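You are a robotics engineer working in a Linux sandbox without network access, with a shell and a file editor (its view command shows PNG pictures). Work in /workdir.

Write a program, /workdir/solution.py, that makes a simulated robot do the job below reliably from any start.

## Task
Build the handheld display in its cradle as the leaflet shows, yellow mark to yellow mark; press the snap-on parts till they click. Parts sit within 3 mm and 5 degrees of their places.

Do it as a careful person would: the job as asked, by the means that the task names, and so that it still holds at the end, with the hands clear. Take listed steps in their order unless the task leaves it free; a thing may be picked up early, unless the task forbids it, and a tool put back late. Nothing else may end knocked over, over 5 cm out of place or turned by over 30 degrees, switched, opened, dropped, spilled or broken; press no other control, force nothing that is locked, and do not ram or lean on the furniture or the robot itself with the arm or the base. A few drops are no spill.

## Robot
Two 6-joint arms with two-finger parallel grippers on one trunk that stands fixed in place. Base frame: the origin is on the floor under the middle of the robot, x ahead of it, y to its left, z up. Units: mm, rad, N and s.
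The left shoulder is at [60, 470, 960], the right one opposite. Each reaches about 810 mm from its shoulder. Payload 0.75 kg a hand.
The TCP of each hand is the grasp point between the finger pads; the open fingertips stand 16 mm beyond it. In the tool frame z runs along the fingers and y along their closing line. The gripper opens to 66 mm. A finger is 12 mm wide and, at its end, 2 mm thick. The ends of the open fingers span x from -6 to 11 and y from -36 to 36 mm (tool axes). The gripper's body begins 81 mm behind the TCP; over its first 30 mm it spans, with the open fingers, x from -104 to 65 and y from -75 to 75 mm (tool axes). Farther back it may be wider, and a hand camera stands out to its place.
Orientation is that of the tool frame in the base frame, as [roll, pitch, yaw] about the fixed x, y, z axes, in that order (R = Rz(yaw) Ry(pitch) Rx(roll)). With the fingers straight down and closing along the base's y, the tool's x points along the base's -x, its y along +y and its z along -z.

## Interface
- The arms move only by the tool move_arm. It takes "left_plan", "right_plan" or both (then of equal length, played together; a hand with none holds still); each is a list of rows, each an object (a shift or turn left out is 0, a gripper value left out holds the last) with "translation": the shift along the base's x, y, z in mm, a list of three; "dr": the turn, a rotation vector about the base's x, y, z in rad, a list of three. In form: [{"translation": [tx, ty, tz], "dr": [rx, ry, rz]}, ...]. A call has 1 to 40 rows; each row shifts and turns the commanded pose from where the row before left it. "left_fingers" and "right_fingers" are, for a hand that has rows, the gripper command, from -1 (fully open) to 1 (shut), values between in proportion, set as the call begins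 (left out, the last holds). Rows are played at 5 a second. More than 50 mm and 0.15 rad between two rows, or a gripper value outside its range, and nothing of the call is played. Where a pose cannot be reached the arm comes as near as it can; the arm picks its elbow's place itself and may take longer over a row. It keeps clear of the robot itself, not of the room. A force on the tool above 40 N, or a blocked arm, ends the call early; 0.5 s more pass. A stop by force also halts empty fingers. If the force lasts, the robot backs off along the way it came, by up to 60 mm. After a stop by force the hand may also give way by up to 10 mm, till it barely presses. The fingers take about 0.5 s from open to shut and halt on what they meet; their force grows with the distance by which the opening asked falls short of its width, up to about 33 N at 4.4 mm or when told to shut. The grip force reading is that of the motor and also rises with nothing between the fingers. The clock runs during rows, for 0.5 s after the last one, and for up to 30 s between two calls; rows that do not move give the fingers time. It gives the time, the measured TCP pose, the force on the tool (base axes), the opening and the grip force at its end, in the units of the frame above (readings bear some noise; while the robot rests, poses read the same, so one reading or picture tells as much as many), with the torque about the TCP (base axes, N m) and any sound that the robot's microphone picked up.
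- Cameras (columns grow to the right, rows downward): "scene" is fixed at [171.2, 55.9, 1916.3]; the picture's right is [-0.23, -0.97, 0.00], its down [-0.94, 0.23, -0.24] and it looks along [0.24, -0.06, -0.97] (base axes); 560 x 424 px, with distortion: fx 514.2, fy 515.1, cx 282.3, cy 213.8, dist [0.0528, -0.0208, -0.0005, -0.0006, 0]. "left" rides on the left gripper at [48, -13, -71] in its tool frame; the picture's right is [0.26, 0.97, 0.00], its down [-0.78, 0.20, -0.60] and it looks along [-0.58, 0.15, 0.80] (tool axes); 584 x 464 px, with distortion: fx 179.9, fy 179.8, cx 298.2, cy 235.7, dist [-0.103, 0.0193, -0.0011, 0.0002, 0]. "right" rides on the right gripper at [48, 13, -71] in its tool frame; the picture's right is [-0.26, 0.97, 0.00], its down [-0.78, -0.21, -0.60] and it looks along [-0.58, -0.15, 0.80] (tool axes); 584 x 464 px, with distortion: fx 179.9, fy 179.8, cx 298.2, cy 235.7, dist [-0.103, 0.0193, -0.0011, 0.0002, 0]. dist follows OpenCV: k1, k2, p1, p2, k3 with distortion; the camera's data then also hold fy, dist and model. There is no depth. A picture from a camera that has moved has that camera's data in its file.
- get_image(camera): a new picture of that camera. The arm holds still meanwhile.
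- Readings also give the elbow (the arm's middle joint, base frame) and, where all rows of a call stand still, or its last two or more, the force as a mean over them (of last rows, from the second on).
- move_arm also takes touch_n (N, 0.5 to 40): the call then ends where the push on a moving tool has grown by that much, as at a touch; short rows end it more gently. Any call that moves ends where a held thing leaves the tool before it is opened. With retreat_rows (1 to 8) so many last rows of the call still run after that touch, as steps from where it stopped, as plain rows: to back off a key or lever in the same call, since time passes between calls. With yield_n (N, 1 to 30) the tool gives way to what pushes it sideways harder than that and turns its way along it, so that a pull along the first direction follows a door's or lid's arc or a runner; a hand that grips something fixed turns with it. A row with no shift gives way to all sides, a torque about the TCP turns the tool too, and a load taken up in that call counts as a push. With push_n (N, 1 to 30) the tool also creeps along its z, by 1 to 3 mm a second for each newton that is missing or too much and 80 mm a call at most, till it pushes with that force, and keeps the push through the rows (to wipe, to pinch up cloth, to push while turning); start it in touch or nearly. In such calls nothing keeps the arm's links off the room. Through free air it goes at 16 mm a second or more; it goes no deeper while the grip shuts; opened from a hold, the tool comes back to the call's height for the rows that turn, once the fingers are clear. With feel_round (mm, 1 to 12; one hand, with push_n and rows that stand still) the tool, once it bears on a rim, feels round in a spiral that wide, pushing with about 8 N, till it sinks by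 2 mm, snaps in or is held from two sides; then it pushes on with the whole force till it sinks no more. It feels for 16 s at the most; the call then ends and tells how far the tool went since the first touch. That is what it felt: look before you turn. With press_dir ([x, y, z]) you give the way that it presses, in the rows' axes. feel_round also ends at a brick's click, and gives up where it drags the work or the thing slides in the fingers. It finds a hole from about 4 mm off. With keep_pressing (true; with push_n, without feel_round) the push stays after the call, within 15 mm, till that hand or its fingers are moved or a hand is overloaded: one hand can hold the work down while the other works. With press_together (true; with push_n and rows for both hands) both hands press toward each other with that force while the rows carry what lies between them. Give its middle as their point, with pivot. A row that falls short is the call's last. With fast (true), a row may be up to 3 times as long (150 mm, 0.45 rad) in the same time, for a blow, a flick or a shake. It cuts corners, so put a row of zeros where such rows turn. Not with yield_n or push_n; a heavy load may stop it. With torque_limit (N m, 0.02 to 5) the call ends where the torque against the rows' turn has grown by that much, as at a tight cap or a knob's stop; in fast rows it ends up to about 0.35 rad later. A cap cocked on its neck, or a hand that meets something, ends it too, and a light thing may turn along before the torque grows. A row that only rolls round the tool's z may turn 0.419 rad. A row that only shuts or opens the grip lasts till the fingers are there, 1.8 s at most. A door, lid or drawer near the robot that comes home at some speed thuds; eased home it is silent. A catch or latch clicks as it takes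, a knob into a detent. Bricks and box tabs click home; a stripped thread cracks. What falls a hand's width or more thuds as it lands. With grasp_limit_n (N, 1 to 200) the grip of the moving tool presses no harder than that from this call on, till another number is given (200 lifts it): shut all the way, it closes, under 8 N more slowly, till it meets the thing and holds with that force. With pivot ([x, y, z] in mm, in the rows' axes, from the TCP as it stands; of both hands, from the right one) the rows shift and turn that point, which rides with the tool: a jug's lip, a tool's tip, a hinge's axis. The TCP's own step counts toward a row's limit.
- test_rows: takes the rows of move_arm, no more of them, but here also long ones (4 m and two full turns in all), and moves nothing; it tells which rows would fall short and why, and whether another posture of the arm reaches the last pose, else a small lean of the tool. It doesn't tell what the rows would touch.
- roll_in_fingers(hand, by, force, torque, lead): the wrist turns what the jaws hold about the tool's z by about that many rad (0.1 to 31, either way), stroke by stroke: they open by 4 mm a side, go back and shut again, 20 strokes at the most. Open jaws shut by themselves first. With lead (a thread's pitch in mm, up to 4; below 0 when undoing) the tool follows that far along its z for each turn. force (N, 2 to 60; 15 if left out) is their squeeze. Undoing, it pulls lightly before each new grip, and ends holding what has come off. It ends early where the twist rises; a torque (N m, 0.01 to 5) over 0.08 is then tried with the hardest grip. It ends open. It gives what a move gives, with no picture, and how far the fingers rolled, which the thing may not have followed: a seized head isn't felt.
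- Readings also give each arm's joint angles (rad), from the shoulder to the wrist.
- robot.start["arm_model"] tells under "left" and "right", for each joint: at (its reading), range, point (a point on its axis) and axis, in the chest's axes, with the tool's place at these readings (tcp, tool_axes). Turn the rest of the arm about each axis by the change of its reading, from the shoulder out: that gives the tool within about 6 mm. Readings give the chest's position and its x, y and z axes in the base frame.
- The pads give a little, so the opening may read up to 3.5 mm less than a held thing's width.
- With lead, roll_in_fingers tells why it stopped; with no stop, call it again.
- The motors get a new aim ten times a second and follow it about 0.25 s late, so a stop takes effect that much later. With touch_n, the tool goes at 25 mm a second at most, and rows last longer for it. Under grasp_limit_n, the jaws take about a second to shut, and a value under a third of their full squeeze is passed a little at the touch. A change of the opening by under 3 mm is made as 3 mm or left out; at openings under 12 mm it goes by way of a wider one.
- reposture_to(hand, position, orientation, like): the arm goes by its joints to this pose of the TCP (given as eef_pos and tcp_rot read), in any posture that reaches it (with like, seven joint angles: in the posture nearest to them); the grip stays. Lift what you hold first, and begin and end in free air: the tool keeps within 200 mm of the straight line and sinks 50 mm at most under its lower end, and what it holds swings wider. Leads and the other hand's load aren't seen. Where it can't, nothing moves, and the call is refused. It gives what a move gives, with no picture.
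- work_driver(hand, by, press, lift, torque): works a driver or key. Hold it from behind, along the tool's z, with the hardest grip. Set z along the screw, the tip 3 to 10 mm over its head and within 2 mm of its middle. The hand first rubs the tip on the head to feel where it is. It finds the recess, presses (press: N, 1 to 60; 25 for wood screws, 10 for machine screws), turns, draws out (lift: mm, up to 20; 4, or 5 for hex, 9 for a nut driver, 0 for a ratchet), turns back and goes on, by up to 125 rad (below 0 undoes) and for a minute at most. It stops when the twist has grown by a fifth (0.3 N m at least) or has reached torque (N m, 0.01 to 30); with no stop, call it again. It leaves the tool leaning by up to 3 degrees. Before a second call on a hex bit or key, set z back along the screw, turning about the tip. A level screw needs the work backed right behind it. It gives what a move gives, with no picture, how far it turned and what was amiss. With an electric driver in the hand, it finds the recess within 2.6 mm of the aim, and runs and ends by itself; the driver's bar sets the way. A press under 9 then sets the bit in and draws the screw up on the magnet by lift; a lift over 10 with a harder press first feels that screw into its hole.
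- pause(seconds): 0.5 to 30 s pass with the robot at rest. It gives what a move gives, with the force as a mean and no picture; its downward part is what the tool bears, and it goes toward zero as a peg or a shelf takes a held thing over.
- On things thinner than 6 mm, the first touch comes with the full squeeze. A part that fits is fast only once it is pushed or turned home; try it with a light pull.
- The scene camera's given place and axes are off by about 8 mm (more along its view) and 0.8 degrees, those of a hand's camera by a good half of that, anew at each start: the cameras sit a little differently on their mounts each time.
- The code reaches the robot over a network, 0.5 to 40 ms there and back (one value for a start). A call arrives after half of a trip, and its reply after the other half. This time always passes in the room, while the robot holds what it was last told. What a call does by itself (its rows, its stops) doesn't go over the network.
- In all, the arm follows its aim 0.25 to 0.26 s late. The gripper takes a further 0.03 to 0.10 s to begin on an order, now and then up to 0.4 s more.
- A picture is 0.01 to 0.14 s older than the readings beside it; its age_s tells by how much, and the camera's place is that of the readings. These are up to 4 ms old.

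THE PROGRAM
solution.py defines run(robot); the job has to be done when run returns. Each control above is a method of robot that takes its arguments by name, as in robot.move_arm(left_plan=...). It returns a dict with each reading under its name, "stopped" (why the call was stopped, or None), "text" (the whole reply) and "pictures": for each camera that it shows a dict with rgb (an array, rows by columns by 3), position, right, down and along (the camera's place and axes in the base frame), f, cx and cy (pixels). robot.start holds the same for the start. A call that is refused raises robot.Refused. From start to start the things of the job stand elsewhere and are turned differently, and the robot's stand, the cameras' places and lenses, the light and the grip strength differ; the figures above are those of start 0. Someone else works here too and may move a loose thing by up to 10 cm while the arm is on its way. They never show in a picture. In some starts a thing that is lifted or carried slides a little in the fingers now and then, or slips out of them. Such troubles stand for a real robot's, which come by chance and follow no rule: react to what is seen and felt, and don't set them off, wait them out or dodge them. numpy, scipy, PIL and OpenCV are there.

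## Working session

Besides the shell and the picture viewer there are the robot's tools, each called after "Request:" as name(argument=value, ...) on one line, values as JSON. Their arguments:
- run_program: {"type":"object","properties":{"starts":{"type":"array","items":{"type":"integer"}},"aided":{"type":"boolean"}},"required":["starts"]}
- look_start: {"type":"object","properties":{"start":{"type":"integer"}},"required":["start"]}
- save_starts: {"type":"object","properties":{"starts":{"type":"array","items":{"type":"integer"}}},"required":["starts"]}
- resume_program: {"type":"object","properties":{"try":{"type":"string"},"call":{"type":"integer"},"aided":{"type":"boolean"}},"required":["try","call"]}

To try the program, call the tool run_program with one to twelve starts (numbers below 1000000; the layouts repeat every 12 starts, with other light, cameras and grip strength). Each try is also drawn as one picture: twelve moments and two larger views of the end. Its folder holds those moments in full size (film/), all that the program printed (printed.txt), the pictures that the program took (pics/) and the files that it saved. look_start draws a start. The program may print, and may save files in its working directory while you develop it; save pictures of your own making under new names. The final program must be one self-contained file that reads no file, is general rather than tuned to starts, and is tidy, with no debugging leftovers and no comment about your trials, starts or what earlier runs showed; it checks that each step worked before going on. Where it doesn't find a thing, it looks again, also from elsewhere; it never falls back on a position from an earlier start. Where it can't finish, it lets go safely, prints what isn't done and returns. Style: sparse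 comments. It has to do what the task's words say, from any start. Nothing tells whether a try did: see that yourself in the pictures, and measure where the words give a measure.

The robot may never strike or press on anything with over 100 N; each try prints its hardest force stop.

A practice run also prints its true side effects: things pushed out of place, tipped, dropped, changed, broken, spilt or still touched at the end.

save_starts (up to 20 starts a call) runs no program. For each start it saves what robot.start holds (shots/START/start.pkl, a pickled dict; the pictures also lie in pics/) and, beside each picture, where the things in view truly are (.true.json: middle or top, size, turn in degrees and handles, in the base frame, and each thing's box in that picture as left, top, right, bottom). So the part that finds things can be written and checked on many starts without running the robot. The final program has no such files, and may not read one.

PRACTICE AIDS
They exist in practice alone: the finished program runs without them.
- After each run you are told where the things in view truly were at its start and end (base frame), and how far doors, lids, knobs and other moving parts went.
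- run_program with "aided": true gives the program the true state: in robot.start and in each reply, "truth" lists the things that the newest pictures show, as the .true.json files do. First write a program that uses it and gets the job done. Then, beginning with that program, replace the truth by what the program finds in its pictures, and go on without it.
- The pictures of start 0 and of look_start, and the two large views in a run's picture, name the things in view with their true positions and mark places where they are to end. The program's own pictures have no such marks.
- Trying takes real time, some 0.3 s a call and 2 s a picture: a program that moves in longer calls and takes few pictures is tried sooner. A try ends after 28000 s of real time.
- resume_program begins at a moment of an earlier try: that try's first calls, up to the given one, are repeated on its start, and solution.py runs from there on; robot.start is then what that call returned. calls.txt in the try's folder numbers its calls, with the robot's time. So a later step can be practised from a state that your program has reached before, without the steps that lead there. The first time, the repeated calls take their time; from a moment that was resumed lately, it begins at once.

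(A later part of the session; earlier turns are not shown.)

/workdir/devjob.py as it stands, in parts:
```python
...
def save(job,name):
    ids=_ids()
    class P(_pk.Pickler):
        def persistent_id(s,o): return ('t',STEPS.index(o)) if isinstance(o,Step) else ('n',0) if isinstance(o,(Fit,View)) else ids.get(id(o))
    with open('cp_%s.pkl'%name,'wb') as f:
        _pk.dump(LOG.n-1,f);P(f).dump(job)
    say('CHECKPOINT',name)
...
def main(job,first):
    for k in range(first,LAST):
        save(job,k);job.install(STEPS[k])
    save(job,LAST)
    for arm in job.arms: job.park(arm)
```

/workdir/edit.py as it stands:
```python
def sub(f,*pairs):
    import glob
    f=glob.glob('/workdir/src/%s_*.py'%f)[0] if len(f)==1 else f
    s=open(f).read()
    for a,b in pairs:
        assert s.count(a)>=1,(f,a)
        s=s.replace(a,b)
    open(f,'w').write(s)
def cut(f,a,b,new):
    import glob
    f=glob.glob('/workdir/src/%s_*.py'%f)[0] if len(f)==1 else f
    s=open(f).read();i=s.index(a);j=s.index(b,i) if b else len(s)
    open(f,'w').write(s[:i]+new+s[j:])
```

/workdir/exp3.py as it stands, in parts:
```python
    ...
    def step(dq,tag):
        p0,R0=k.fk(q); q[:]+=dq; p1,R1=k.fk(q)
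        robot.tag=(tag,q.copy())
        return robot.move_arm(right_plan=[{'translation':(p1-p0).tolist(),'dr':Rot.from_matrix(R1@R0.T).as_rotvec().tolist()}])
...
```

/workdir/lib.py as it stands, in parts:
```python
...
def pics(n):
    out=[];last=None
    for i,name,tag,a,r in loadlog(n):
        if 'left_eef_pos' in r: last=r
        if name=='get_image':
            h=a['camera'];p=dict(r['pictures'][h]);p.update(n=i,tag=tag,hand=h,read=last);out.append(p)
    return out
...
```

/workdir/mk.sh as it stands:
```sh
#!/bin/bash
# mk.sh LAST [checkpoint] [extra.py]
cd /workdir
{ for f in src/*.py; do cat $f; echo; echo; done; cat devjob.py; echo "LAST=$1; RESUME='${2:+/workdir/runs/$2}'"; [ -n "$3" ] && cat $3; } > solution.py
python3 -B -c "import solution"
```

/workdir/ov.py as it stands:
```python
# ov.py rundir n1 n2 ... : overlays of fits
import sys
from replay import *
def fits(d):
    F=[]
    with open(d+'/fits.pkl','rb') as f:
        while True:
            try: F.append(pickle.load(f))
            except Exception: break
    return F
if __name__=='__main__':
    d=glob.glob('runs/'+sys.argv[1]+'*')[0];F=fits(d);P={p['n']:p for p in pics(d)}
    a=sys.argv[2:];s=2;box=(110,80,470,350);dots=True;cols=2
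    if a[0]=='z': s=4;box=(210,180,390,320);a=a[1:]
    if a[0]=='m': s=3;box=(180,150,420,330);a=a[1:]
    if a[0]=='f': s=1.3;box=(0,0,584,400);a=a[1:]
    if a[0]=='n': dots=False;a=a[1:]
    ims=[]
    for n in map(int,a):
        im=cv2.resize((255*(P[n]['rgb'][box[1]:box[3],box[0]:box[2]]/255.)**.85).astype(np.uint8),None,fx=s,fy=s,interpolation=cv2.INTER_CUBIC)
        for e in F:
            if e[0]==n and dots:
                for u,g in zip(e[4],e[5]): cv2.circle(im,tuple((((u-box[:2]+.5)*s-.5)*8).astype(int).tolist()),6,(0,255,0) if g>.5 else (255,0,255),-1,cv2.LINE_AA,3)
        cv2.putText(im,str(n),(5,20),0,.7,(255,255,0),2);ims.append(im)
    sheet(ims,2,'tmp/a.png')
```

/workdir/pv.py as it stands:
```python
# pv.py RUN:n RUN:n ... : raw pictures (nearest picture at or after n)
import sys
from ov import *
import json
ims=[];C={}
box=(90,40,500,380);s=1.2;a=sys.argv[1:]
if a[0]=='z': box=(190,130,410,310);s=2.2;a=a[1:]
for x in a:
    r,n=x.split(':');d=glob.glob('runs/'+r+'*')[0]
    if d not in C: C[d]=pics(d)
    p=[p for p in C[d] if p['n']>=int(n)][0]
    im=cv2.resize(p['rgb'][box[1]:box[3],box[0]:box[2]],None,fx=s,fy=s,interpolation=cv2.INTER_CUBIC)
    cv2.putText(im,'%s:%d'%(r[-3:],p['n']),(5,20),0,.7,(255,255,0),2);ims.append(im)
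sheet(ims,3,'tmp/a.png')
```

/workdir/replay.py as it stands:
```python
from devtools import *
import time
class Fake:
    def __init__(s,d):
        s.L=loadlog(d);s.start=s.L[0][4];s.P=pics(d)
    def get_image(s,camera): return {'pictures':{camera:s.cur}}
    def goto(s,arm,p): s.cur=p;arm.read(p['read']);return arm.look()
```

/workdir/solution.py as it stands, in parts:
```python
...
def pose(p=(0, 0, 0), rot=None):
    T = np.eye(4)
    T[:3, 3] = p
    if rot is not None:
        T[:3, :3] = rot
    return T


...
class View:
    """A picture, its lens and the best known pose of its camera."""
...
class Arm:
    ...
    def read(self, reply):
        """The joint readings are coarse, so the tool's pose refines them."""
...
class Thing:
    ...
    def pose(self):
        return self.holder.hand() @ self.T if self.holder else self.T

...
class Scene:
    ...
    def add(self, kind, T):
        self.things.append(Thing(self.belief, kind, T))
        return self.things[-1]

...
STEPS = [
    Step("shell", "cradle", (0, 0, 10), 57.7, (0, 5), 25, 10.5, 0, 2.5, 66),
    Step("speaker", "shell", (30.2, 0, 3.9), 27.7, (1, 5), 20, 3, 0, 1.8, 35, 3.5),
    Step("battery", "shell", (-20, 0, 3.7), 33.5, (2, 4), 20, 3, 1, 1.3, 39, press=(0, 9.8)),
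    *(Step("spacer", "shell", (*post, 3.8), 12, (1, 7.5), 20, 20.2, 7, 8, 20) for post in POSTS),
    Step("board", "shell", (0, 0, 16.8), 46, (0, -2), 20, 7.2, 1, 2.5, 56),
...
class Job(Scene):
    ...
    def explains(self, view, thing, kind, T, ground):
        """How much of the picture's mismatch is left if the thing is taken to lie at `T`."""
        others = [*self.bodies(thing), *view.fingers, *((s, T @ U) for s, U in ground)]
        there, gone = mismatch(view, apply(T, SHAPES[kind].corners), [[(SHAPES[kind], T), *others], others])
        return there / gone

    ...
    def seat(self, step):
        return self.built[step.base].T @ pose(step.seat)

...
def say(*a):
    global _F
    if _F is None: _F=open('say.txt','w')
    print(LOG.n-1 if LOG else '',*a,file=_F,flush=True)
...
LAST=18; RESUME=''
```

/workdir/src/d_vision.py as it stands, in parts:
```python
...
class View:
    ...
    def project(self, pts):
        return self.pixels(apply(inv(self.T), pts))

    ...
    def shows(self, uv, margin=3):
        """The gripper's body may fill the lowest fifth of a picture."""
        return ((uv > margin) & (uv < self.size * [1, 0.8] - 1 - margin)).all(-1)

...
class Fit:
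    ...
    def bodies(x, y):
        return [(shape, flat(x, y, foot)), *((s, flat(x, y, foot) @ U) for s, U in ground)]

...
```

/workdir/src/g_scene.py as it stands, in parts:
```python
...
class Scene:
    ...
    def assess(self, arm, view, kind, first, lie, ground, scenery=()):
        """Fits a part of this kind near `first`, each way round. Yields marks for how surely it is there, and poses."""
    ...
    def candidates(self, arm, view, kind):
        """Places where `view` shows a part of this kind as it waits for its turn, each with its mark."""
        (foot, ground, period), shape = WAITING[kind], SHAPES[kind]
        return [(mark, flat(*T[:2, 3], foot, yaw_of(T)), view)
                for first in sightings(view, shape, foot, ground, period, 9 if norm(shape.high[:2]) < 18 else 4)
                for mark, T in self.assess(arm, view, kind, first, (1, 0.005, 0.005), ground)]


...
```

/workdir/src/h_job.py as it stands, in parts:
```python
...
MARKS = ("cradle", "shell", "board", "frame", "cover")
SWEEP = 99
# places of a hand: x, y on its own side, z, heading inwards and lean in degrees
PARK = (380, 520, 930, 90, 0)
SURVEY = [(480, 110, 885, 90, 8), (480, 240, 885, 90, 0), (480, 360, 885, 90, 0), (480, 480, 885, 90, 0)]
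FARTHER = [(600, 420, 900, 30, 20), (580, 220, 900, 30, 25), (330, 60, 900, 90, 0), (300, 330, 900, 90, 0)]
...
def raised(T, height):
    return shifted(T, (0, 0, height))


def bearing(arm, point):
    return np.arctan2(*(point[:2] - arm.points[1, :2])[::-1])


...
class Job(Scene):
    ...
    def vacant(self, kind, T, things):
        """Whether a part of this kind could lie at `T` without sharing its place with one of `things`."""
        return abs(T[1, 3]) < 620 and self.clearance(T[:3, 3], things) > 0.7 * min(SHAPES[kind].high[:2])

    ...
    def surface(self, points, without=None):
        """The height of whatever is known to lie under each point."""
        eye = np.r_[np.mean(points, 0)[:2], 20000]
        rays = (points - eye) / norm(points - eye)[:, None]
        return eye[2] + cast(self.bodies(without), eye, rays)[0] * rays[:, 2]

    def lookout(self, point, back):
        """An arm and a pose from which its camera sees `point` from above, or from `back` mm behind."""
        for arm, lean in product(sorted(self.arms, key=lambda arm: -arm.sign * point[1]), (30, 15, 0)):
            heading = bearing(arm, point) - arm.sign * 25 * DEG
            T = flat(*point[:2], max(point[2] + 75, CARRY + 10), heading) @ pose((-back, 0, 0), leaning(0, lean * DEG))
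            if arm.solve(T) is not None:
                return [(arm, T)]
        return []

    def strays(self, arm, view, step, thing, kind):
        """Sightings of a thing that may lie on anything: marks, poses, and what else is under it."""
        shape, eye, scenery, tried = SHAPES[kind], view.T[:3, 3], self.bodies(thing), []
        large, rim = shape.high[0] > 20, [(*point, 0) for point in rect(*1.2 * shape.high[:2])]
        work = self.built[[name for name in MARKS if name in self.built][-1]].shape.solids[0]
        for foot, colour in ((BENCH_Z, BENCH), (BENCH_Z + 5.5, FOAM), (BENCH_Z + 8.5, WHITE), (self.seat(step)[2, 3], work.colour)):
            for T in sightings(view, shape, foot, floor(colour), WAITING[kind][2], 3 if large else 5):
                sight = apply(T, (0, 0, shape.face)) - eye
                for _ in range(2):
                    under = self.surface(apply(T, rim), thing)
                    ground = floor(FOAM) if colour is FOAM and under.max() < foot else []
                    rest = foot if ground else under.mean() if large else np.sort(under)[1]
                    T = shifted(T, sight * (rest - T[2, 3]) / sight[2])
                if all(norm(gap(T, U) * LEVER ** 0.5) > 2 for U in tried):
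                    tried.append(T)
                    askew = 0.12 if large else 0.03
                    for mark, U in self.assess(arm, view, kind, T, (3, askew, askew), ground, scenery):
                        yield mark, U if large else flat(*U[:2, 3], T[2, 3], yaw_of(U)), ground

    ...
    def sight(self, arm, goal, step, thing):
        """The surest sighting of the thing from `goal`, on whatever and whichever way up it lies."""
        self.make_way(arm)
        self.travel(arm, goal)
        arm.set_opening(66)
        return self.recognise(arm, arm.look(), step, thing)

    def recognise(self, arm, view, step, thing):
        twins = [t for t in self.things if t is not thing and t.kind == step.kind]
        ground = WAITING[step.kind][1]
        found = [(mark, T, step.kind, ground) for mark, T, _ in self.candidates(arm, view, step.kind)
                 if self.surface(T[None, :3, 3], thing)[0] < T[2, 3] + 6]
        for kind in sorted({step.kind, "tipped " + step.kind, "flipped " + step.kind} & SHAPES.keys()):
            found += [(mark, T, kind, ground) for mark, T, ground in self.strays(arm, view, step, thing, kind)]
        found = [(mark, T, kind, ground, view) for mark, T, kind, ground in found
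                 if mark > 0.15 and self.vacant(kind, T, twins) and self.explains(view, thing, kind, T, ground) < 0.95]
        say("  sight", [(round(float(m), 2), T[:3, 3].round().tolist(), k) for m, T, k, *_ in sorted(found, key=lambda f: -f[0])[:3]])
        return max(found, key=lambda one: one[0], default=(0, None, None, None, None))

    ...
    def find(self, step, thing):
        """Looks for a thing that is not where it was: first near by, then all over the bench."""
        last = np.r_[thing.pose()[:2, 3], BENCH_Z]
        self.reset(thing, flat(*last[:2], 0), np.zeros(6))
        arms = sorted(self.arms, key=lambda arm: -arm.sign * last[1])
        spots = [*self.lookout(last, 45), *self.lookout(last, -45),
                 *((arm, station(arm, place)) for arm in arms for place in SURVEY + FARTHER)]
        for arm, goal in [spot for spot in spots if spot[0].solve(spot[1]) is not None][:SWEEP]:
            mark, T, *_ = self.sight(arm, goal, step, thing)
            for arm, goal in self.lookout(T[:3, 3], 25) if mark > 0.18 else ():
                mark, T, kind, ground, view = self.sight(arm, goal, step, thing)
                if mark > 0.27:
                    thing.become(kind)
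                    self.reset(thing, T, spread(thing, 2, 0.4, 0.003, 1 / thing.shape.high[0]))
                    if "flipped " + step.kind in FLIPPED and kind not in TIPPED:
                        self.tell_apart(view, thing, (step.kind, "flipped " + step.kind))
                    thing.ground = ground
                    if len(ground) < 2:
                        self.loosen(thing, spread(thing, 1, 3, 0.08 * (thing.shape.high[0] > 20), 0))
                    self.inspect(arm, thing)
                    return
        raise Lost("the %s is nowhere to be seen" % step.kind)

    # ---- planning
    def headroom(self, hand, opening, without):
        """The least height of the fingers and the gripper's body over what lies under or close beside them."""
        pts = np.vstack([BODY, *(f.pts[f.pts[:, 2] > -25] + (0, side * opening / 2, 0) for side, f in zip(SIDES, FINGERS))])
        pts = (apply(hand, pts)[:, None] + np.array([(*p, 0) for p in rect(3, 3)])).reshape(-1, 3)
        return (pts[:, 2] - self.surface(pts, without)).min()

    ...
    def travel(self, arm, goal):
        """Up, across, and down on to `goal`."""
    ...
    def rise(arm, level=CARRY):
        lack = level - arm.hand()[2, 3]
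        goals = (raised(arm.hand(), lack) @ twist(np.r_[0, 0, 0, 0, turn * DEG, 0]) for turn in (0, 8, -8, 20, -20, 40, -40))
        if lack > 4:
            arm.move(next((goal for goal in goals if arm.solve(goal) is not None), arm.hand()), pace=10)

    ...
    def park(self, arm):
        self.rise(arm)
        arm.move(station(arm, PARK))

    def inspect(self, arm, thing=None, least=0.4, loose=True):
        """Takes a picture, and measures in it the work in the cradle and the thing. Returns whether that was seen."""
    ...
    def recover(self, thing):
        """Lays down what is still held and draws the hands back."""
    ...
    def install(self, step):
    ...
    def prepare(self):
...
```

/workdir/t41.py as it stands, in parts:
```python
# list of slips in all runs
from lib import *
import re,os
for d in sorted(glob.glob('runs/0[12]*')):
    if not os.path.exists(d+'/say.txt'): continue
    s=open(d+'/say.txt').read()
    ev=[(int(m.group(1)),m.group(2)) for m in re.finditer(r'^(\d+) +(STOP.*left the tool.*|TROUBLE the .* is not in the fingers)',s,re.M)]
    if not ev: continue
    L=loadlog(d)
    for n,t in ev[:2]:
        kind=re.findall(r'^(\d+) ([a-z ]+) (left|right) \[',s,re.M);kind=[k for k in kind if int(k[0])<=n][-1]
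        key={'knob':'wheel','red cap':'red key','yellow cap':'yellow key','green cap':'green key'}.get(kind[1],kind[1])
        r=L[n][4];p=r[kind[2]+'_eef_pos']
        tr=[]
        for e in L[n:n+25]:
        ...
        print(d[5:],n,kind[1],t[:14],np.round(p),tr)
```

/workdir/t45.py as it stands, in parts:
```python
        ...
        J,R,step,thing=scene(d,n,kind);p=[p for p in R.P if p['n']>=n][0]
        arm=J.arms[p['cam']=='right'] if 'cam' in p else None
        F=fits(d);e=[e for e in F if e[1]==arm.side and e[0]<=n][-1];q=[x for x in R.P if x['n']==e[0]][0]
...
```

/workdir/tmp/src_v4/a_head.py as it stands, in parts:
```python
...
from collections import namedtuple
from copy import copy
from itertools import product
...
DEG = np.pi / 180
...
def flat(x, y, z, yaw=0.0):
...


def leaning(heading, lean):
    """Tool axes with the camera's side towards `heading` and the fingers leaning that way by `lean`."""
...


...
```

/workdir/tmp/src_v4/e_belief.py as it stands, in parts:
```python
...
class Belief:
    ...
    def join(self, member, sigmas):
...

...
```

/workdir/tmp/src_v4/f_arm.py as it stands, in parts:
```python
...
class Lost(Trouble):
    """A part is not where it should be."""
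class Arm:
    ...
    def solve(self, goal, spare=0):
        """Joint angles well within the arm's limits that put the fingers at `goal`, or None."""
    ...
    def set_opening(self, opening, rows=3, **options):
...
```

```bash
cd /workdir && sed -i "s/arm=J.arms\[p\['cam'\]=='right'\] if 'cam' in p else None/arm=J.arms[p['hand']=='right']/" t45.py && export PYTHONDONTWRITEBYTECODE=1; (python3 t45.py 033_start128 speaker 76 80; python3 t45.py 033_start128 'red cap' 232;  python3 t45.py 033_start128 screen 354; python3 t45.py 033_start128 bezel 1033;  python3 t45.py 033_start128 diffuser 1079) 2>&1 | tail -30 & (python3 t45.py 033_start129 battery 78; python3 t45.py 033_start129 knob 856 875; python3 t45.py 033_start129 'green cap' 1609; python3 t45.py 033_start129 spacer 2227; python3 t45.py 033_start129 board 2282; python3 t45.py 029_start134 speaker 145) > tmp/o2.txt 2>&1; wait; cat tmp/o2.txt
```

```text
  File "/workdir/solution.py", line 803, in call
    heard = " ".join(line for line in reply["text"].splitlines() if line.startswith("heard"))
                                      ~~~~~^^^^^^^^
KeyError: 'text'
Traceback (most recent call last):
  File "/workdir/t45.py", line 26, in <module>
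    v=R.goto(arm,p);C=e[6]@S.inv(S.View(q).T);v.T=C@S.View(p).T
  File "/workdir/replay.py", line 7, in goto
    def goto(s,arm,p): s.cur=p;arm.read(p['read']);return arm.look()
                                                          ~~~~~~~~^^
  File "/workdir/solution.py", line 769, in look
    view = View(self.call("get_image", camera=self.side)["pictures"][self.side])
                ~~~~~~~~~^^^^^^^^^^^^^^^^^^^^^^^^^^^^^^^
  File "/workdir/solution.py", line 803, in call
    heard = " ".join(line for line in reply["text"].splitlines() if line.startswith("heard"))
                                      ~~~~~^^^^^^^^
KeyError: 'text'
Traceback (most recent call last):
  File "/workdir/t45.py", line 26, in <module>
    v=R.goto(arm,p);C=e[6]@S.inv(S.View(q).T);v.T=C@S.View(p).T
  File "/workdir/replay.py", line 7, in goto
    def goto(s,arm,p): s.cur=p;arm.read(p['read']);return arm.look()
                                                          ~~~~~~~~^^
  File "/workdir/solution.py", line 769, in look
    view = View(self.call("get_image", camera=self.side)["pictures"][self.side])
                ~~~~~~~~~^^^^^^^^^^^^^^^^^^^^^^^^^^^^^^^
  File "/workdir/solution.py", line 803, in call
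    heard = " ".join(line for line in reply["text"].splitlines() if line.startswith("heard"))
                                      ~~~~~^^^^^^^^
KeyError: 'text'
Traceback (most recent call last):
  File "/workdir/t45.py", line 26, in <module>
    v=R.goto(arm,p);C=e[6]@S.inv(S.View(q).T);v.T=C@S.View(p).T
  File "/workdir/replay.py", line 7, in goto
    def goto(s,arm,p): s.cur=p;arm.read(p['read']);return arm.look()
                                                          ~~~~~~~~^^
  File "/workdir/solution.py", line 769, in look
    view = View(self.call("get_image", camera=self.side)["pictures"][self.side])
                ~~~~~~~~~^^^^^^^^^^^^^^^^^^^^^^^^^^^^^^^
  File "/workdir/solution.py", line 803, in call
    heard = " ".join(line for line in reply["text"].splitlines() if line.startswith("heard"))
                                      ~~~~~^^^^^^^^
KeyError: 'text'
Traceback (most recent call last):
  File "/workdir/t45.py", line 26, in <module>
    v=R.goto(arm,p);C=e[6]@S.inv(S.View(q).T);v.T=C@S.View(p).T
  File "/workdir/replay.py", line 7, in goto
    def goto(s,arm,p): s.cur=p;arm.read(p['read']);return arm.look()
                                                          ~~~~~~~~^^
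  File "/workdir/solution.py", line 769, in look
    view = View(self.call("get_image", camera=self.side)["pictures"][self.side])
                ~~~~~~~~~^^^^^^^^^^^^^^^^^^^^^^^^^^^^^^^
  File "/workdir/solution.py", line 803, in call
    heard = " ".join(line for line in reply["text"].splitlines() if line.startswith("heard"))
                                      ~~~~~^^^^^^^^
KeyError: 'text'
Traceback (most recent call last):
  File "/workdir/t45.py", line 26, in <module>
    v=R.goto(arm,p);C=e[6]@S.inv(S.View(q).T);v.T=C@S.View(p).T
  File "/workdir/replay.py", line 7, in goto
    def goto(s,arm,p): s.cur=p;arm.read(p['read']);return arm.look()
                                                          ~~~~~~~~^^
  File "/workdir/solution.py", line 769, in look
    view = View(self.call("get_image", camera=self.side)["pictures"][self.side])
                ~~~~~~~~~^^^^^^^^^^^^^^^^^^^^^^^^^^^^^^^
  File "/workdir/solution.py", line 803, in call
    heard = " ".join(line for line in reply["text"].splitlines() if line.startswith("heard"))
                                      ~~~~~^^^^^^^^
KeyError: 'text'
Traceback (most recent call last):
  File "/workdir/t45.py", line 26, in <module>
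    v=R.goto(arm,p);C=e[6]@S.inv(S.View(q).T);v.T=C@S.View(p).T
  File "/workdir/replay.py", line 7, in goto
    def goto(s,arm,p): s.cur=p;arm.read(p['read']);return arm.look()
                                                          ~~~~~~~~^^
  File "/workdir/solution.py", line 769, in look
    view = View(self.call("get_image", camera=self.side)["pictures"][self.side])
                ~~~~~~~~~^^^^^^^^^^^^^^^^^^^^^^^^^^^^^^^
  File "/workdir/solution.py", line 803, in call
    heard = " ".join(line for line in reply["text"].splitlines() if line.startswith("heard"))
                                      ~~~~~^^^^^^^^
KeyError: 'text'
Traceback (most recent call last):
  File "/workdir/t45.py", line 26, in <module>
    v=R.goto(arm,p);C=e[6]@S.inv(S.View(q).T);v.T=C@S.View(p).T
  File "/workdir/replay.py", line 7, in goto
    def goto(s,arm,p): s.cur=p;arm.read(p['read']);return arm.look()
                                                          ~~~~~~~~^^
  File "/workdir/solution.py", line 769, in look
    view = View(self.call("get_image", camera=self.side)["pictures"][self.side])
                ~~~~~~~~~^^^^^^^^^^^^^^^^^^^^^^^^^^^^^^^
  File "/workdir/solution.py", line 803, in call
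    heard = " ".join(line for line in reply["text"].splitlines() if line.startswith("heard"))
                                      ~~~~~^^^^^^^^
KeyError: 'text'
Traceback (most recent call last):
  File "/workdir/t45.py", line 26, in <module>
    v=R.goto(arm,p);C=e[6]@S.inv(S.View(q).T);v.T=C@S.View(p).T
  File "/workdir/replay.py", line 7, in goto
    def goto(s,arm,p): s.cur=p;arm.read(p['read']);return arm.look()
                                                          ~~~~~~~~^^
  File "/workdir/solution.py", line 769, in look
    view = View(self.call("get_image", camera=self.side)["pictures"][self.side])
                ~~~~~~~~~^^^^^^^^^^^^^^^^^^^^^^^^^^^^^^^
  File "/workdir/solution.py", line 803, in call
    heard = " ".join(line for line in reply["text"].splitlines() if line.startswith("heard"))
                                      ~~~~~^^^^^^^^
KeyError: 'text'
```

```bash
cd /workdir && sed -i "s/return {'pictures':{camera:s.cur}}/return {'pictures':{camera:s.cur},'text':''}/" replay.py && cat > t45.sh <<'E'
export PYTHONDONTWRITEBYTECODE=1
(python3 t45.py 033_start128 speaker 76 80; python3 t45.py 033_start128 'red cap' 232;  python3 t45.py 033_start128 screen 354; python3 t45.py 033_start128 bezel 1033;  python3 t45.py 033_start128 diffuser 1079) > tmp/o1.txt 2>&1 &
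(python3 t45.py 033_start129 battery 78; python3 t45.py 033_start129 knob 856 875; python3 t45.py 033_start129 'green cap' 1609; python3 t45.py 033_start129 spacer 2227; python3 t45.py 033_start129 board 2282; python3 t45.py 029_start134 speaker 145) > tmp/o2.txt 2>&1; wait; cut -c1-260 tmp/o1.txt tmp/o2.txt | tail -60
E
bash t45.sh
```

```text
      sight [(0.45, [371.0, -25.0, 740.0], 'tipped speaker'), (0.41, [460.0, 82.0, 740.0], 'flipped speaker')]
76 7.9s
      sight [(0.43, [373.0, -25.0, 740.0], 'tipped speaker'), (0.32, [460.0, 81.0, 740.0], 'flipped speaker')]
80 8.0s
      sight [(0.58, [380.0, 24.0, 740.0], 'tipped red cap'), (0.58, [380.0, 24.0, 740.0], 'tipped red cap'), (0.54, [379.0, 23.0, 740.0], 'red cap')]
232 6.5s
      sight [(0.44, [364.0, -18.0, 743.0], 'flipped screen'), (0.43, [364.0, -19.0, 744.0], 'flipped screen'), (0.21, [365.0, -18.0, 739.0], 'screen')]
354 5.9s
      tell apart [('screen', 109), ('screen', -71), ('flipped screen', 109), ('flipped screen', -71)] [34.9 20.1 10.9 10.9]
      sight [(0.29, [396.0, 12.0, 753.0], 'bezel'), (0.27, [396.0, 12.0, 752.0], 'bezel')]
1033 3.1s
      sight [(0.64, [383.0, -29.0, 745.0], 'diffuser'), (0.59, [383.0, -29.0, 746.0], 'diffuser'), (0.59, [383.0, -29.0, 746.0], 'diffuser')]
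1079 2.3s
      sight [(0.63, [390.0, -34.0, 735.0], 'flipped battery'), (0.42, [391.0, -32.0, 740.0], 'flipped battery'), (0.23, [390.0, -34.0, 737.0], 'battery')]
78 9.6s
      tell apart [('battery', 79), ('battery', -101), ('flipped battery', 79), ('flipped battery', -101)] [75.2 75.3 39.  39. ]
      sight [(0.3, [381.0, 26.0, 746.0], 'knob'), (0.3, [381.0, 26.0, 746.0], 'knob'), (0.28, [381.0, 26.0, 746.0], 'flipped knob')]
856 8.2s
      tell apart [('knob', 0), ('flipped knob', 0)] [38.5 22.5]
      sight [(0.51, [381.0, 18.0, 740.0], 'flipped knob'), (0.44, [381.0, 18.0, 740.0], 'knob'), (0.42, [381.0, 18.0, 740.0], 'knob')]
875 7.8s
      tell apart [('knob', 0), ('flipped knob', 0)] [49.8 42.4]
      sight [(0.22, [393.0, -12.0, 740.0], 'green cap'), (0.19, [392.0, -11.0, 740.0], 'tipped green cap'), (0.19, [392.0, -11.0, 740.0], 'flipped green cap')]
1609 6.8s
      tell apart [('green cap', 0), ('flipped green cap', 0)] [33.6 85. ]
      sight [(0.59, [354.0, -82.0, 740.0], 'spacer'), (0.51, [354.0, -83.0, 740.0], 'tipped spacer'), (0.29, [471.0, 40.0, 748.0], 'tipped spacer')]
2227 4.4s
      sight [(0.27, [356.0, -20.0, 742.0], 'board'), (0.22, [357.0, -21.0, 748.0], 'board')]
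2282 5.9s
      sight [(0.71, [374.0, 10.0, 740.0], 'flipped speaker'), (0.37, [376.0, 8.0, 746.0], 'flipped speaker'), (0.26, [530.0, 12.0, 748.0], 'tipped speaker')]
145 8.0s
      tell apart [('speaker', 0), ('flipped speaker', 0)] [262.3  24.9]
```

```bash
cd /workdir && sed -i 's/^box=(90,40,500,380);s=1.2/box=(60,20,530,380);s=1.15/' pv.py && python3 pv.py 033_start128:76 033_start128:80 033_start128:232 033_start129:1609 033_start129:2227 029_start134:145
```

```text
(no output)
```

View /workdir/tmp/a.png

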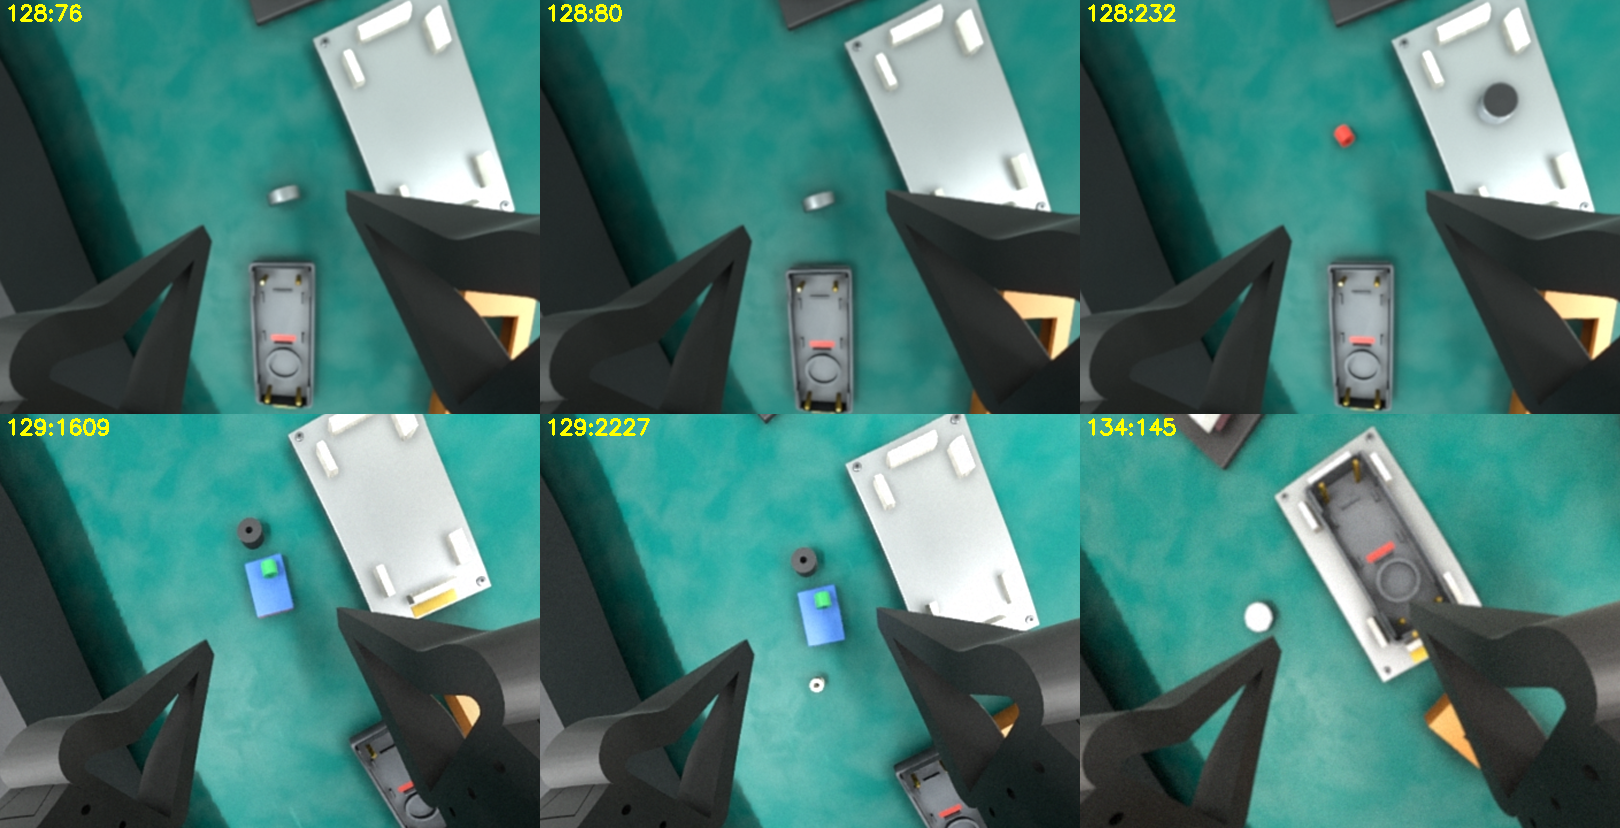

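```bash
cd /workdir && cat > t46.py <<'E'
# explains() at the seat: positives (after placing) and negatives (next part, same picture)
from ov import *
import solution as S,re
S.say=lambda *a:None
res={}
for d in sorted(sum((glob.glob('runs/'+a+'*') for a in sys.argv[1:]),[])):
    s=open(d+'/say.txt').read();F=fits(d)
    if not F: continue
    P={p['n']:p for p in pics(d)};R=Fake(d)
    if 'arm_model' not in R.start: continue
    kinds=[(int(a),b) for a,b in re.findall(r'^(\d+) ([a-z ]+) (?:left|right) \[',s,re.M) if b.strip()]
    for n in map(int,re.findall(r'^(\d+)   left ',s,re.M)):
        kind=[k for m,k in kinds if m<=n][-1]
        e=[e for e in F if e[0]==n]
        if not e: continue
        e=e[-1];J=S.Job(R)
        for k,T in e[10]:
            t=J.add(k,T)
            if k in S.MARKS and abs(T[1,3]+8)<35 and abs(T[0,3]-500)<25 or k=='cradle': J.built[k]=t
        v=S.View(P[n]);v.T=e[6];v.fingers=[(s_,e[8]@S.pose((0,sd*33,0))) for sd,s_ in zip(S.SIDES,S.FINGERS)]
        i=[i for i,st in enumerate(S.STEPS) if st.kind==kind][0]
        if kind=='spacer': continue
        for tag,st in (('+',S.STEPS[i]),('-',S.STEPS[min(i+1,len(S.STEPS)-1)])):
            if st.base not in J.built or tag=='-' and st.kind==kind: continue
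            th=[t for t in J.things if t.kind==st.kind]
            if not th: continue
            res.setdefault((st.kind,tag),[]).append(round(float(J.explains(v,th[0],st.kind,J.seat(st),[])),2))
for st in S.STEPS:
    for tag in '+-':
        if (st.kind,tag) in res: print(st.kind,tag,sorted(res.pop((st.kind,tag))))
E
PYTHONDONTWRITEBYTECODE=1 timeout 560 python3 t46.py 027 029 031
```

```text
shell + [0.43, 0.44, 0.47, 0.54]
speaker + [0.85, 0.88, 0.88, 0.89, 0.93, 0.96, 0.99, 1.0, 1.98, 2.02, 2.08, 2.17, 2.27, 2.4, 2.44, 2.44, 2.45, 2.46, 2.56, 2.56, 2.69, 2.82]
speaker - [2.05, 2.28, 2.28, 2.32]
battery + [0.46, 0.46, 0.47, 0.48, 0.48, 0.48, 0.5, 0.5, 0.51, 0.52, 1.09, 1.13]
battery - [1.02, 1.06, 1.07, 1.08, 1.11, 1.11, 1.12, 1.12, 1.13, 1.14, 1.14, 1.14, 1.14, 1.15, 1.15, 1.16, 1.18, 1.19, 1.19, 1.22, 1.25, 1.27]
spacer - [1.64, 1.66, 1.68, 1.73, 1.74, 1.77, 1.78, 1.79, 1.81, 1.84, 1.87, 1.96]
board + [0.65, 0.68, 1.27, 1.29, 1.3, 1.31, 1.32, 1.33, 1.38, 1.42]
frame + [0.31, 0.31, 0.31, 0.34, 0.34, 0.36, 0.37, 0.42, 1.91, 1.97, 2.12, 2.31, 2.47, 2.63]
frame - [1.95, 2.1]
light guide + [1.26, 1.31, 1.33, 1.34, 1.38, 1.38, 1.47, 1.52]
light guide - [1.28, 1.32, 1.35, 1.36, 1.46, 1.49, 1.5, 1.52]
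diffuser + [0.94, 0.94, 0.96, 0.96, 0.97, 0.98, 0.98, 0.99]
diffuser - [1.19, 1.22, 1.23, 1.25, 1.27, 1.28, 1.35, 1.4]
screen + [0.31, 0.32, 4.08, 5.0, 5.33, 5.6, 6.44, 7.08]
screen - [2.96, 3.66, 4.06, 4.23, 4.63, 4.93, 4.98, 5.14]
bezel + [0.88, 0.9, 0.91, 0.94, 1.25, 1.3, 1.33, 1.37]
bezel - [1.2, 1.28, 1.28, 1.32, 1.32, 1.34, 1.43, 1.51]
cover + [0.59, 0.65, 0.67, 0.68, 1.31, 1.36, 1.38, 1.45]
cover - [1.29, 1.34, 1.38, 1.38, 1.43, 1.43, 1.47, 1.49]
red cap + [0.59, 1.06, 1.07, 1.59, 1.75, 1.93, 2.04, 2.07]
red cap - [1.44, 1.49, 1.5, 1.52, 1.66, 1.74, 1.87, 1.92]
yellow cap + [0.77, 1.42, 1.5, 1.53]
yellow cap - [1.4, 1.61, 1.64, 1.65, 1.84, 1.95, 2.07, 2.24]
green cap + [0.79, 1.58, 1.64, 1.69]
green cap - [1.67, 1.71, 1.78, 1.83]
knob + [0.67, 0.67, 0.67, 0.67, 0.7, 0.77, 0.89, 0.91, 0.95, 1.01, 1.02, 1.04, 1.04, 1.05, 1.11, 1.12, 1.16, 1.35, 1.51, 1.54, 2.32, 2.55]
knob - [1.29, 1.4, 1.9, 1.96]
```

```bash
cd /workdir && sed -i 's/if m<=n\]\[-1\]/if m<n][-1]/' t46.py && PYTHONDONTWRITEBYTECODE=1 timeout 560 python3 t46.py 027 029 031
```

```text
shell + [0.41, 0.43, 0.44, 0.44, 0.44, 0.45, 0.45, 0.46, 0.47, 0.47, 0.47, 0.49, 0.5, 0.5, 0.52, 0.54, 0.54, 0.55]
speaker + [0.85, 0.87, 0.88, 0.88, 0.89, 0.89, 0.93, 0.96, 0.99, 1.0]
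speaker - [1.98, 2.02, 2.05, 2.08, 2.17, 2.27, 2.28, 2.28, 2.32, 2.4, 2.44, 2.44, 2.45, 2.46, 2.56, 2.56, 2.69, 2.82]
battery + [0.44, 0.46, 0.46, 0.47, 0.48, 0.48, 0.48, 0.48, 0.5, 0.5, 0.51, 0.52]
battery - [1.02, 1.07, 1.09, 1.11, 1.12, 1.13, 1.14, 1.14, 1.14, 1.15]
spacer - [1.64, 1.66, 1.67, 1.68, 1.73, 1.74, 1.77, 1.78, 1.81, 1.82, 1.84, 1.96]
board + [0.65, 0.65, 0.66, 0.66, 0.67, 0.68, 0.69, 0.7]
frame + [0.29, 0.31, 0.31, 0.31, 0.33, 0.33, 0.34, 0.34, 0.34, 0.36, 0.36, 0.37, 0.37, 0.39, 0.42, 0.42]
frame - [1.91, 1.95, 1.97, 2.1, 2.12, 2.31, 2.47, 2.63]
light guide + [0.85, 0.85, 0.89, 0.9, 0.91, 0.93, 1.02, 1.04]
light guide - [1.26, 1.28, 1.31, 1.32, 1.33, 1.34, 1.35, 1.36, 1.38, 1.38, 1.46, 1.47, 1.49, 1.5, 1.52, 1.52]
diffuser + [0.76, 0.76, 0.78, 0.79, 0.79, 0.85]
diffuser - [0.94, 0.94, 0.96, 0.96, 0.97, 0.98, 0.98, 0.99]
screen + [0.24, 0.27, 0.3, 0.31, 0.32, 0.33]
screen - [4.08, 5.0, 5.33, 5.6, 6.44, 7.08]
bezel + [0.88, 0.88, 0.89, 0.9, 0.9, 0.91, 0.94, 0.94]
bezel - [1.25, 1.28, 1.3, 1.32, 1.33, 1.37]
cover + [0.59, 0.59, 0.65, 0.65, 0.67, 0.68, 0.68, 0.69]
cover - [1.29, 1.31, 1.34, 1.36, 1.38, 1.38, 1.43, 1.45]
red cap + [0.59, 0.62, 0.63, 0.7, 1.06, 1.07, 1.59]
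red cap - [1.66, 1.74, 1.75, 1.87, 1.92, 1.93, 2.04, 2.07]
yellow cap + [0.76, 0.76, 0.76, 0.77]
yellow cap - [1.4, 1.42, 1.5, 1.53, 1.61, 1.64, 1.65]
green cap + [0.79, 0.79, 0.79, 0.8]
green cap - [1.58, 1.64, 1.69, 1.71]
knob + [0.67, 0.67, 0.67, 0.67, 0.7, 0.77, 0.89, 0.91, 0.95, 1.01, 1.02, 1.04, 1.04, 1.05, 1.11, 1.12, 1.16, 2.32, 2.55]
knob - [1.35, 1.51, 1.54, 1.96]
```

```bash
cd /workdir && cp -r src tmp/src_v5 && cat > e1.py <<'E'
from edit import *
sub('h',('''        found = [(mark, T, step.kind, ground) for mark, T, _ in self.candidates(arm, view, step.kind)
                 if self.surface(T[None, :3, 3], thing)[0] < T[2, 3] + 6]
''','''        found = [(mark, T, step.kind, ground) for mark, T, _ in self.candidates(arm, view, step.kind)]
'''),
('''                 if mark > 0.15 and self.vacant(kind, T, twins) and self.explains(view, thing, kind, T, ground) < 0.95]
''','''                 if mark > 0.15 and self.vacant(kind, T, twins) and self.surface(T[None, :3, 3], thing)[0] < T[2, 3] + 6
                 and self.explains(view, thing, kind, T, ground) < 1.08]
        seat = self.seat(step)
        if step.kind in FAINT and view.shows(view.project(seat[:3, 3]), 120):
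            if self.explains(view, thing, step.kind, seat, []) < FAINT[step.kind]:
                found.append((0.28, seat, step.kind, [], view))
'''),
('''SWEEP = 99
''','''SWEEP = 99
# In its pocket a pale sheet shows no edges; it is there if it leaves less than this share of the colours unexplained.
FAINT = {"light guide": 1.12, "diffuser": 0.88}
'''),
('''        raise Lost("the %s is nowhere to be seen" % step.kind)
''','''        thing.tries += 2
        raise Lost("the %s is nowhere to be seen" % step.kind)
'''))
s=open('src/h_job.py').read()
s+='''
    def withdraw(self):
        """Lays down what is still held and takes both hands clear of the work."""
        for arm in self.arms:
            if arm.command is not None:
                with suppress(Trouble, arm.robot.Refused):
                    for thing in self.things:
                        if thing.holder is arm:
                            self.recover(thing)
                with suppress(Trouble, arm.robot.Refused):
                    self.park(arm)


def run(robot):
    job, remaining = Job(robot), list(STEPS)
    try:
        job.prepare()
        while remaining:
            job.install(remaining[0])
            remaining.pop(0)
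    except (Trouble, robot.Refused) as trouble:
        print("Stopped: %s. Not fitted: %s." % (trouble, ", ".join(step.kind for step in remaining)))
    job.withdraw()
'''
open('src/h_job.py','w').write(s)
sub('a',('from copy import copy','from contextlib import suppress\nfrom copy import copy'))
sub('devjob.py',('''    for k in range(first,LAST):
        save(job,k);job.install(STEPS[k])
    save(job,LAST)
    for arm in job.arms: job.park(arm)''','''    try:
        for k in range(first,LAST):
            save(job,k);job.install(STEPS[k])
        save(job,LAST);say('ALL DONE')
    except Trouble as e: print('GAVE UP',e);say('GAVE UP',e)
    job.withdraw()'''))
E
python3 e1.py && ./mk.sh 18 && bash t45.sh; grep -h TROUBLE runs/02[5-9]*/say.txt runs/03[01]*/say.txt | sed 's/^[0-9]* //' | sort | uniq -c | sort -rn | head -30
```

```text
      sight [(0.45, [371.0, -25.0, 740.0], 'tipped speaker')]
76 8.2s
      sight [(0.43, [373.0, -25.0, 740.0], 'tipped speaker'), (0.27, [481.0, 61.0, 748.0], 'tipped speaker')]
80 6.5s
      sight [(0.58, [380.0, 24.0, 740.0], 'tipped red cap'), (0.58, [380.0, 24.0, 740.0], 'tipped red cap'), (0.54, [379.0, 23.0, 740.0], 'red cap')]
232 6.0s
      sight [(0.44, [364.0, -18.0, 743.0], 'flipped screen'), (0.43, [364.0, -19.0, 744.0], 'flipped screen'), (0.21, [365.0, -18.0, 739.0], 'screen')]
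354 5.4s
      tell apart [('screen', 109), ('screen', -71), ('flipped screen', 109), ('flipped screen', -71)] [34.9 20.1 10.9 10.9]
      sight [(0.29, [396.0, 12.0, 753.0], 'bezel'), (0.27, [396.0, 12.0, 752.0], 'bezel')]
1033 2.9s
      sight [(0.64, [383.0, -29.0, 745.0], 'diffuser'), (0.59, [383.0, -29.0, 746.0], 'diffuser'), (0.59, [383.0, -29.0, 746.0], 'diffuser')]
1079 1.6s
      sight [(0.63, [390.0, -34.0, 735.0], 'flipped battery'), (0.42, [391.0, -32.0, 740.0], 'flipped battery'), (0.23, [390.0, -34.0, 737.0], 'battery')]
78 10.3s
      tell apart [('battery', 79), ('battery', -101), ('flipped battery', 79), ('flipped battery', -101)] [75.2 75.3 39.  39. ]
      sight [(0.3, [381.0, 26.0, 746.0], 'knob'), (0.3, [381.0, 26.0, 746.0], 'knob'), (0.28, [381.0, 26.0, 746.0], 'flipped knob')]
856 7.1s
      tell apart [('knob', 0), ('flipped knob', 0)] [38.5 22.5]
      sight [(0.51, [381.0, 18.0, 740.0], 'flipped knob'), (0.44, [381.0, 18.0, 740.0], 'knob'), (0.42, [381.0, 18.0, 740.0], 'knob')]
875 6.6s
      tell apart [('knob', 0), ('flipped knob', 0)] [49.8 42.4]
      sight [(0.22, [393.0, -12.0, 740.0], 'green cap'), (0.19, [392.0, -11.0, 740.0], 'tipped green cap'), (0.19, [392.0, -11.0, 740.0], 'flipped green cap')]
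1609 6.4s
      tell apart [('green cap', 0), ('flipped green cap', 0)] [33.6 85. ]
      sight [(0.59, [354.0, -82.0, 740.0], 'spacer'), (0.51, [354.0, -83.0, 740.0], 'tipped spacer')]
2227 4.4s
      sight [(0.27, [356.0, -20.0, 742.0], 'board'), (0.22, [357.0, -21.0, 748.0], 'board')]
2282 4.9s
      sight [(0.71, [374.0, 10.0, 740.0], 'flipped speaker'), (0.37, [376.0, 8.0, 746.0], 'flipped speaker'), (0.31, [525.0, -6.0, 754.0], 'tipped speaker')]
145 7.1s
      tell apart [('speaker', 0), ('flipped speaker', 0)] [262.3  24.9]
     31 TROUBLE the speaker does not go in
      9 TROUBLE the part slipped from the fingers
      9 TROUBLE a pose is out of reach
      7 TROUBLE no grip on the bezel is within reach
      6 TROUBLE the diffuser is not in the fingers
      6 TROUBLE no grip on the tipped spacer is within reach
      5 TROUBLE the knob does not click
      5 TROUBLE the fingers do not get down beside the bezel
      5 TROUBLE no grip on the tipped red cap is within reach
      5 TROUBLE no grip on the speaker is within reach
      3 TROUBLE the knob is not where it was
      2 TROUBLE the spacer does not sit right
      2 TROUBLE the diffuser does not go in
      1 TROUBLE the speaker is not where it was
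      1 TROUBLE the shell is not where it was
      1 TROUBLE the right arm met something
      1 TROUBLE the red cap is not in the fingers
      1 TROUBLE the red cap does not click
      1 TROUBLE the fingers do not get down beside the spacer
      1 TROUBLE the fingers do not get down beside the knob
      1 TROUBLE the bezel is not where it was
      1 TROUBLE the battery is not where it was
      1 TROUBLE the battery does not go in
```

```bash
cd /workdir && cat > e1.py <<'E'
from edit import *
cut('h','    def lookout(self, point, back):','    def strays(','''    def lookout(self, point, back, heights=(105,)):
        """An arm and a pose from which its camera sees `point` from above, or from `back` mm behind."""
        for height, arm, lean in product(heights, sorted(self.arms, key=lambda arm: -arm.sign * point[1]), (30, 15, 0)):
            heading = bearing(arm, point) - arm.sign * 25 * DEG
            T = flat(*point[:2], point[2] + height, heading) @ pose((-back, 0, 0), leaning(0, lean * DEG))
            if arm.solve(T) is not None and arm.solve(raised(T, 40)) is not None and self.headroom(T, 66, None) > 12:
                return [(arm, T)]
        return []

''')
sub('h',('self.lookout(T[:3, 3], 25) if','self.lookout(T[:3, 3], 20, (50, 70, 105)) if'),
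('''        if step.kind in FAINT and view.shows(view.project(seat[:3, 3]), 120):
            if self.explains(view, thing, step.kind, seat, []) < FAINT[step.kind]:
                found.append((0.28, seat, step.kind, [], view))
''','''        if view.shows(view.project(seat[:3, 3]), 120) and self.explains(view, thing, step.kind, seat, []) < FAINT.get(step.kind, 1.1):
            fits = self.assess(arm, view, step.kind, raised(seat, step.leave), (3, 0.02, 0.02), [], self.bodies(thing))
            found += [(mark, T, step.kind, [], view) for mark, T in (*fits, (0.28 * (step.kind in FAINT), seat))]
'''),
('''        self.travel(arm, goal)
        arm.set_opening(66)
        return self.recognise(''','''        self.rise(arm)
        arm.set_opening(66)
        self.travel(arm, goal)
        return self.recognise('''))
E
python3 e1.py && ./mk.sh 18 && sed -i "s#runs/0\[12\]\*#runs/0[123]*#" t41.py && PYTHONDONTWRITEBYTECODE=1 python3 t41.py
```

```text
024_start114 867 green cap TROUBLE the gr [415.  -9. 832.] [([428.0, -3.0, 821.0], 95)]
024_start115 78 shell TROUBLE the sh [ 342. -229.  776.] [([500.0, -10.0, 803.0], 1)]
027_start121 638 bezel STOP stopped i [433.   4. 856.] [([437.0, 8.0, 753.0], 15)]
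027_start123 726 diffuser STOP stopped i [387.  -5. 760.] [([383.0, -10.0, 740.0], 0)]
027_start123 751 diffuser STOP stopped i [384.  -1. 775.] [([382.0, -10.0, 740.0], 0)]
027_start124 893 red cap TROUBLE the re [515. -28. 814.] [([602.0, -47.0, 746.0], 95)]
027_start125 652 diffuser TROUBLE the di [385.  -6. 755.] [([385.0, -12.0, 740.0], 0)]
027_start125 679 diffuser STOP stopped i [388.  -7. 769.] [([387.0, -12.0, 740.0], 0)]
029_start134 139 speaker STOP stopped i [460. -30. 833.] [([377.0, 3.0, 745.0], 180)]
029_start135 63 shell STOP stopped i [ 368. -243.  805.] [([370.0, -239.0, 752.0], 0)]
033_start128 1135 diffuser TROUBLE the di [476.  59. 787.] [([383.0, -29.0, 753.0], 23)]
```

```bash
cd /workdir && echo "SWEEP=6" > exp17.py && ./mk.sh 18 "" exp17.py
```

```text
(no output)
```

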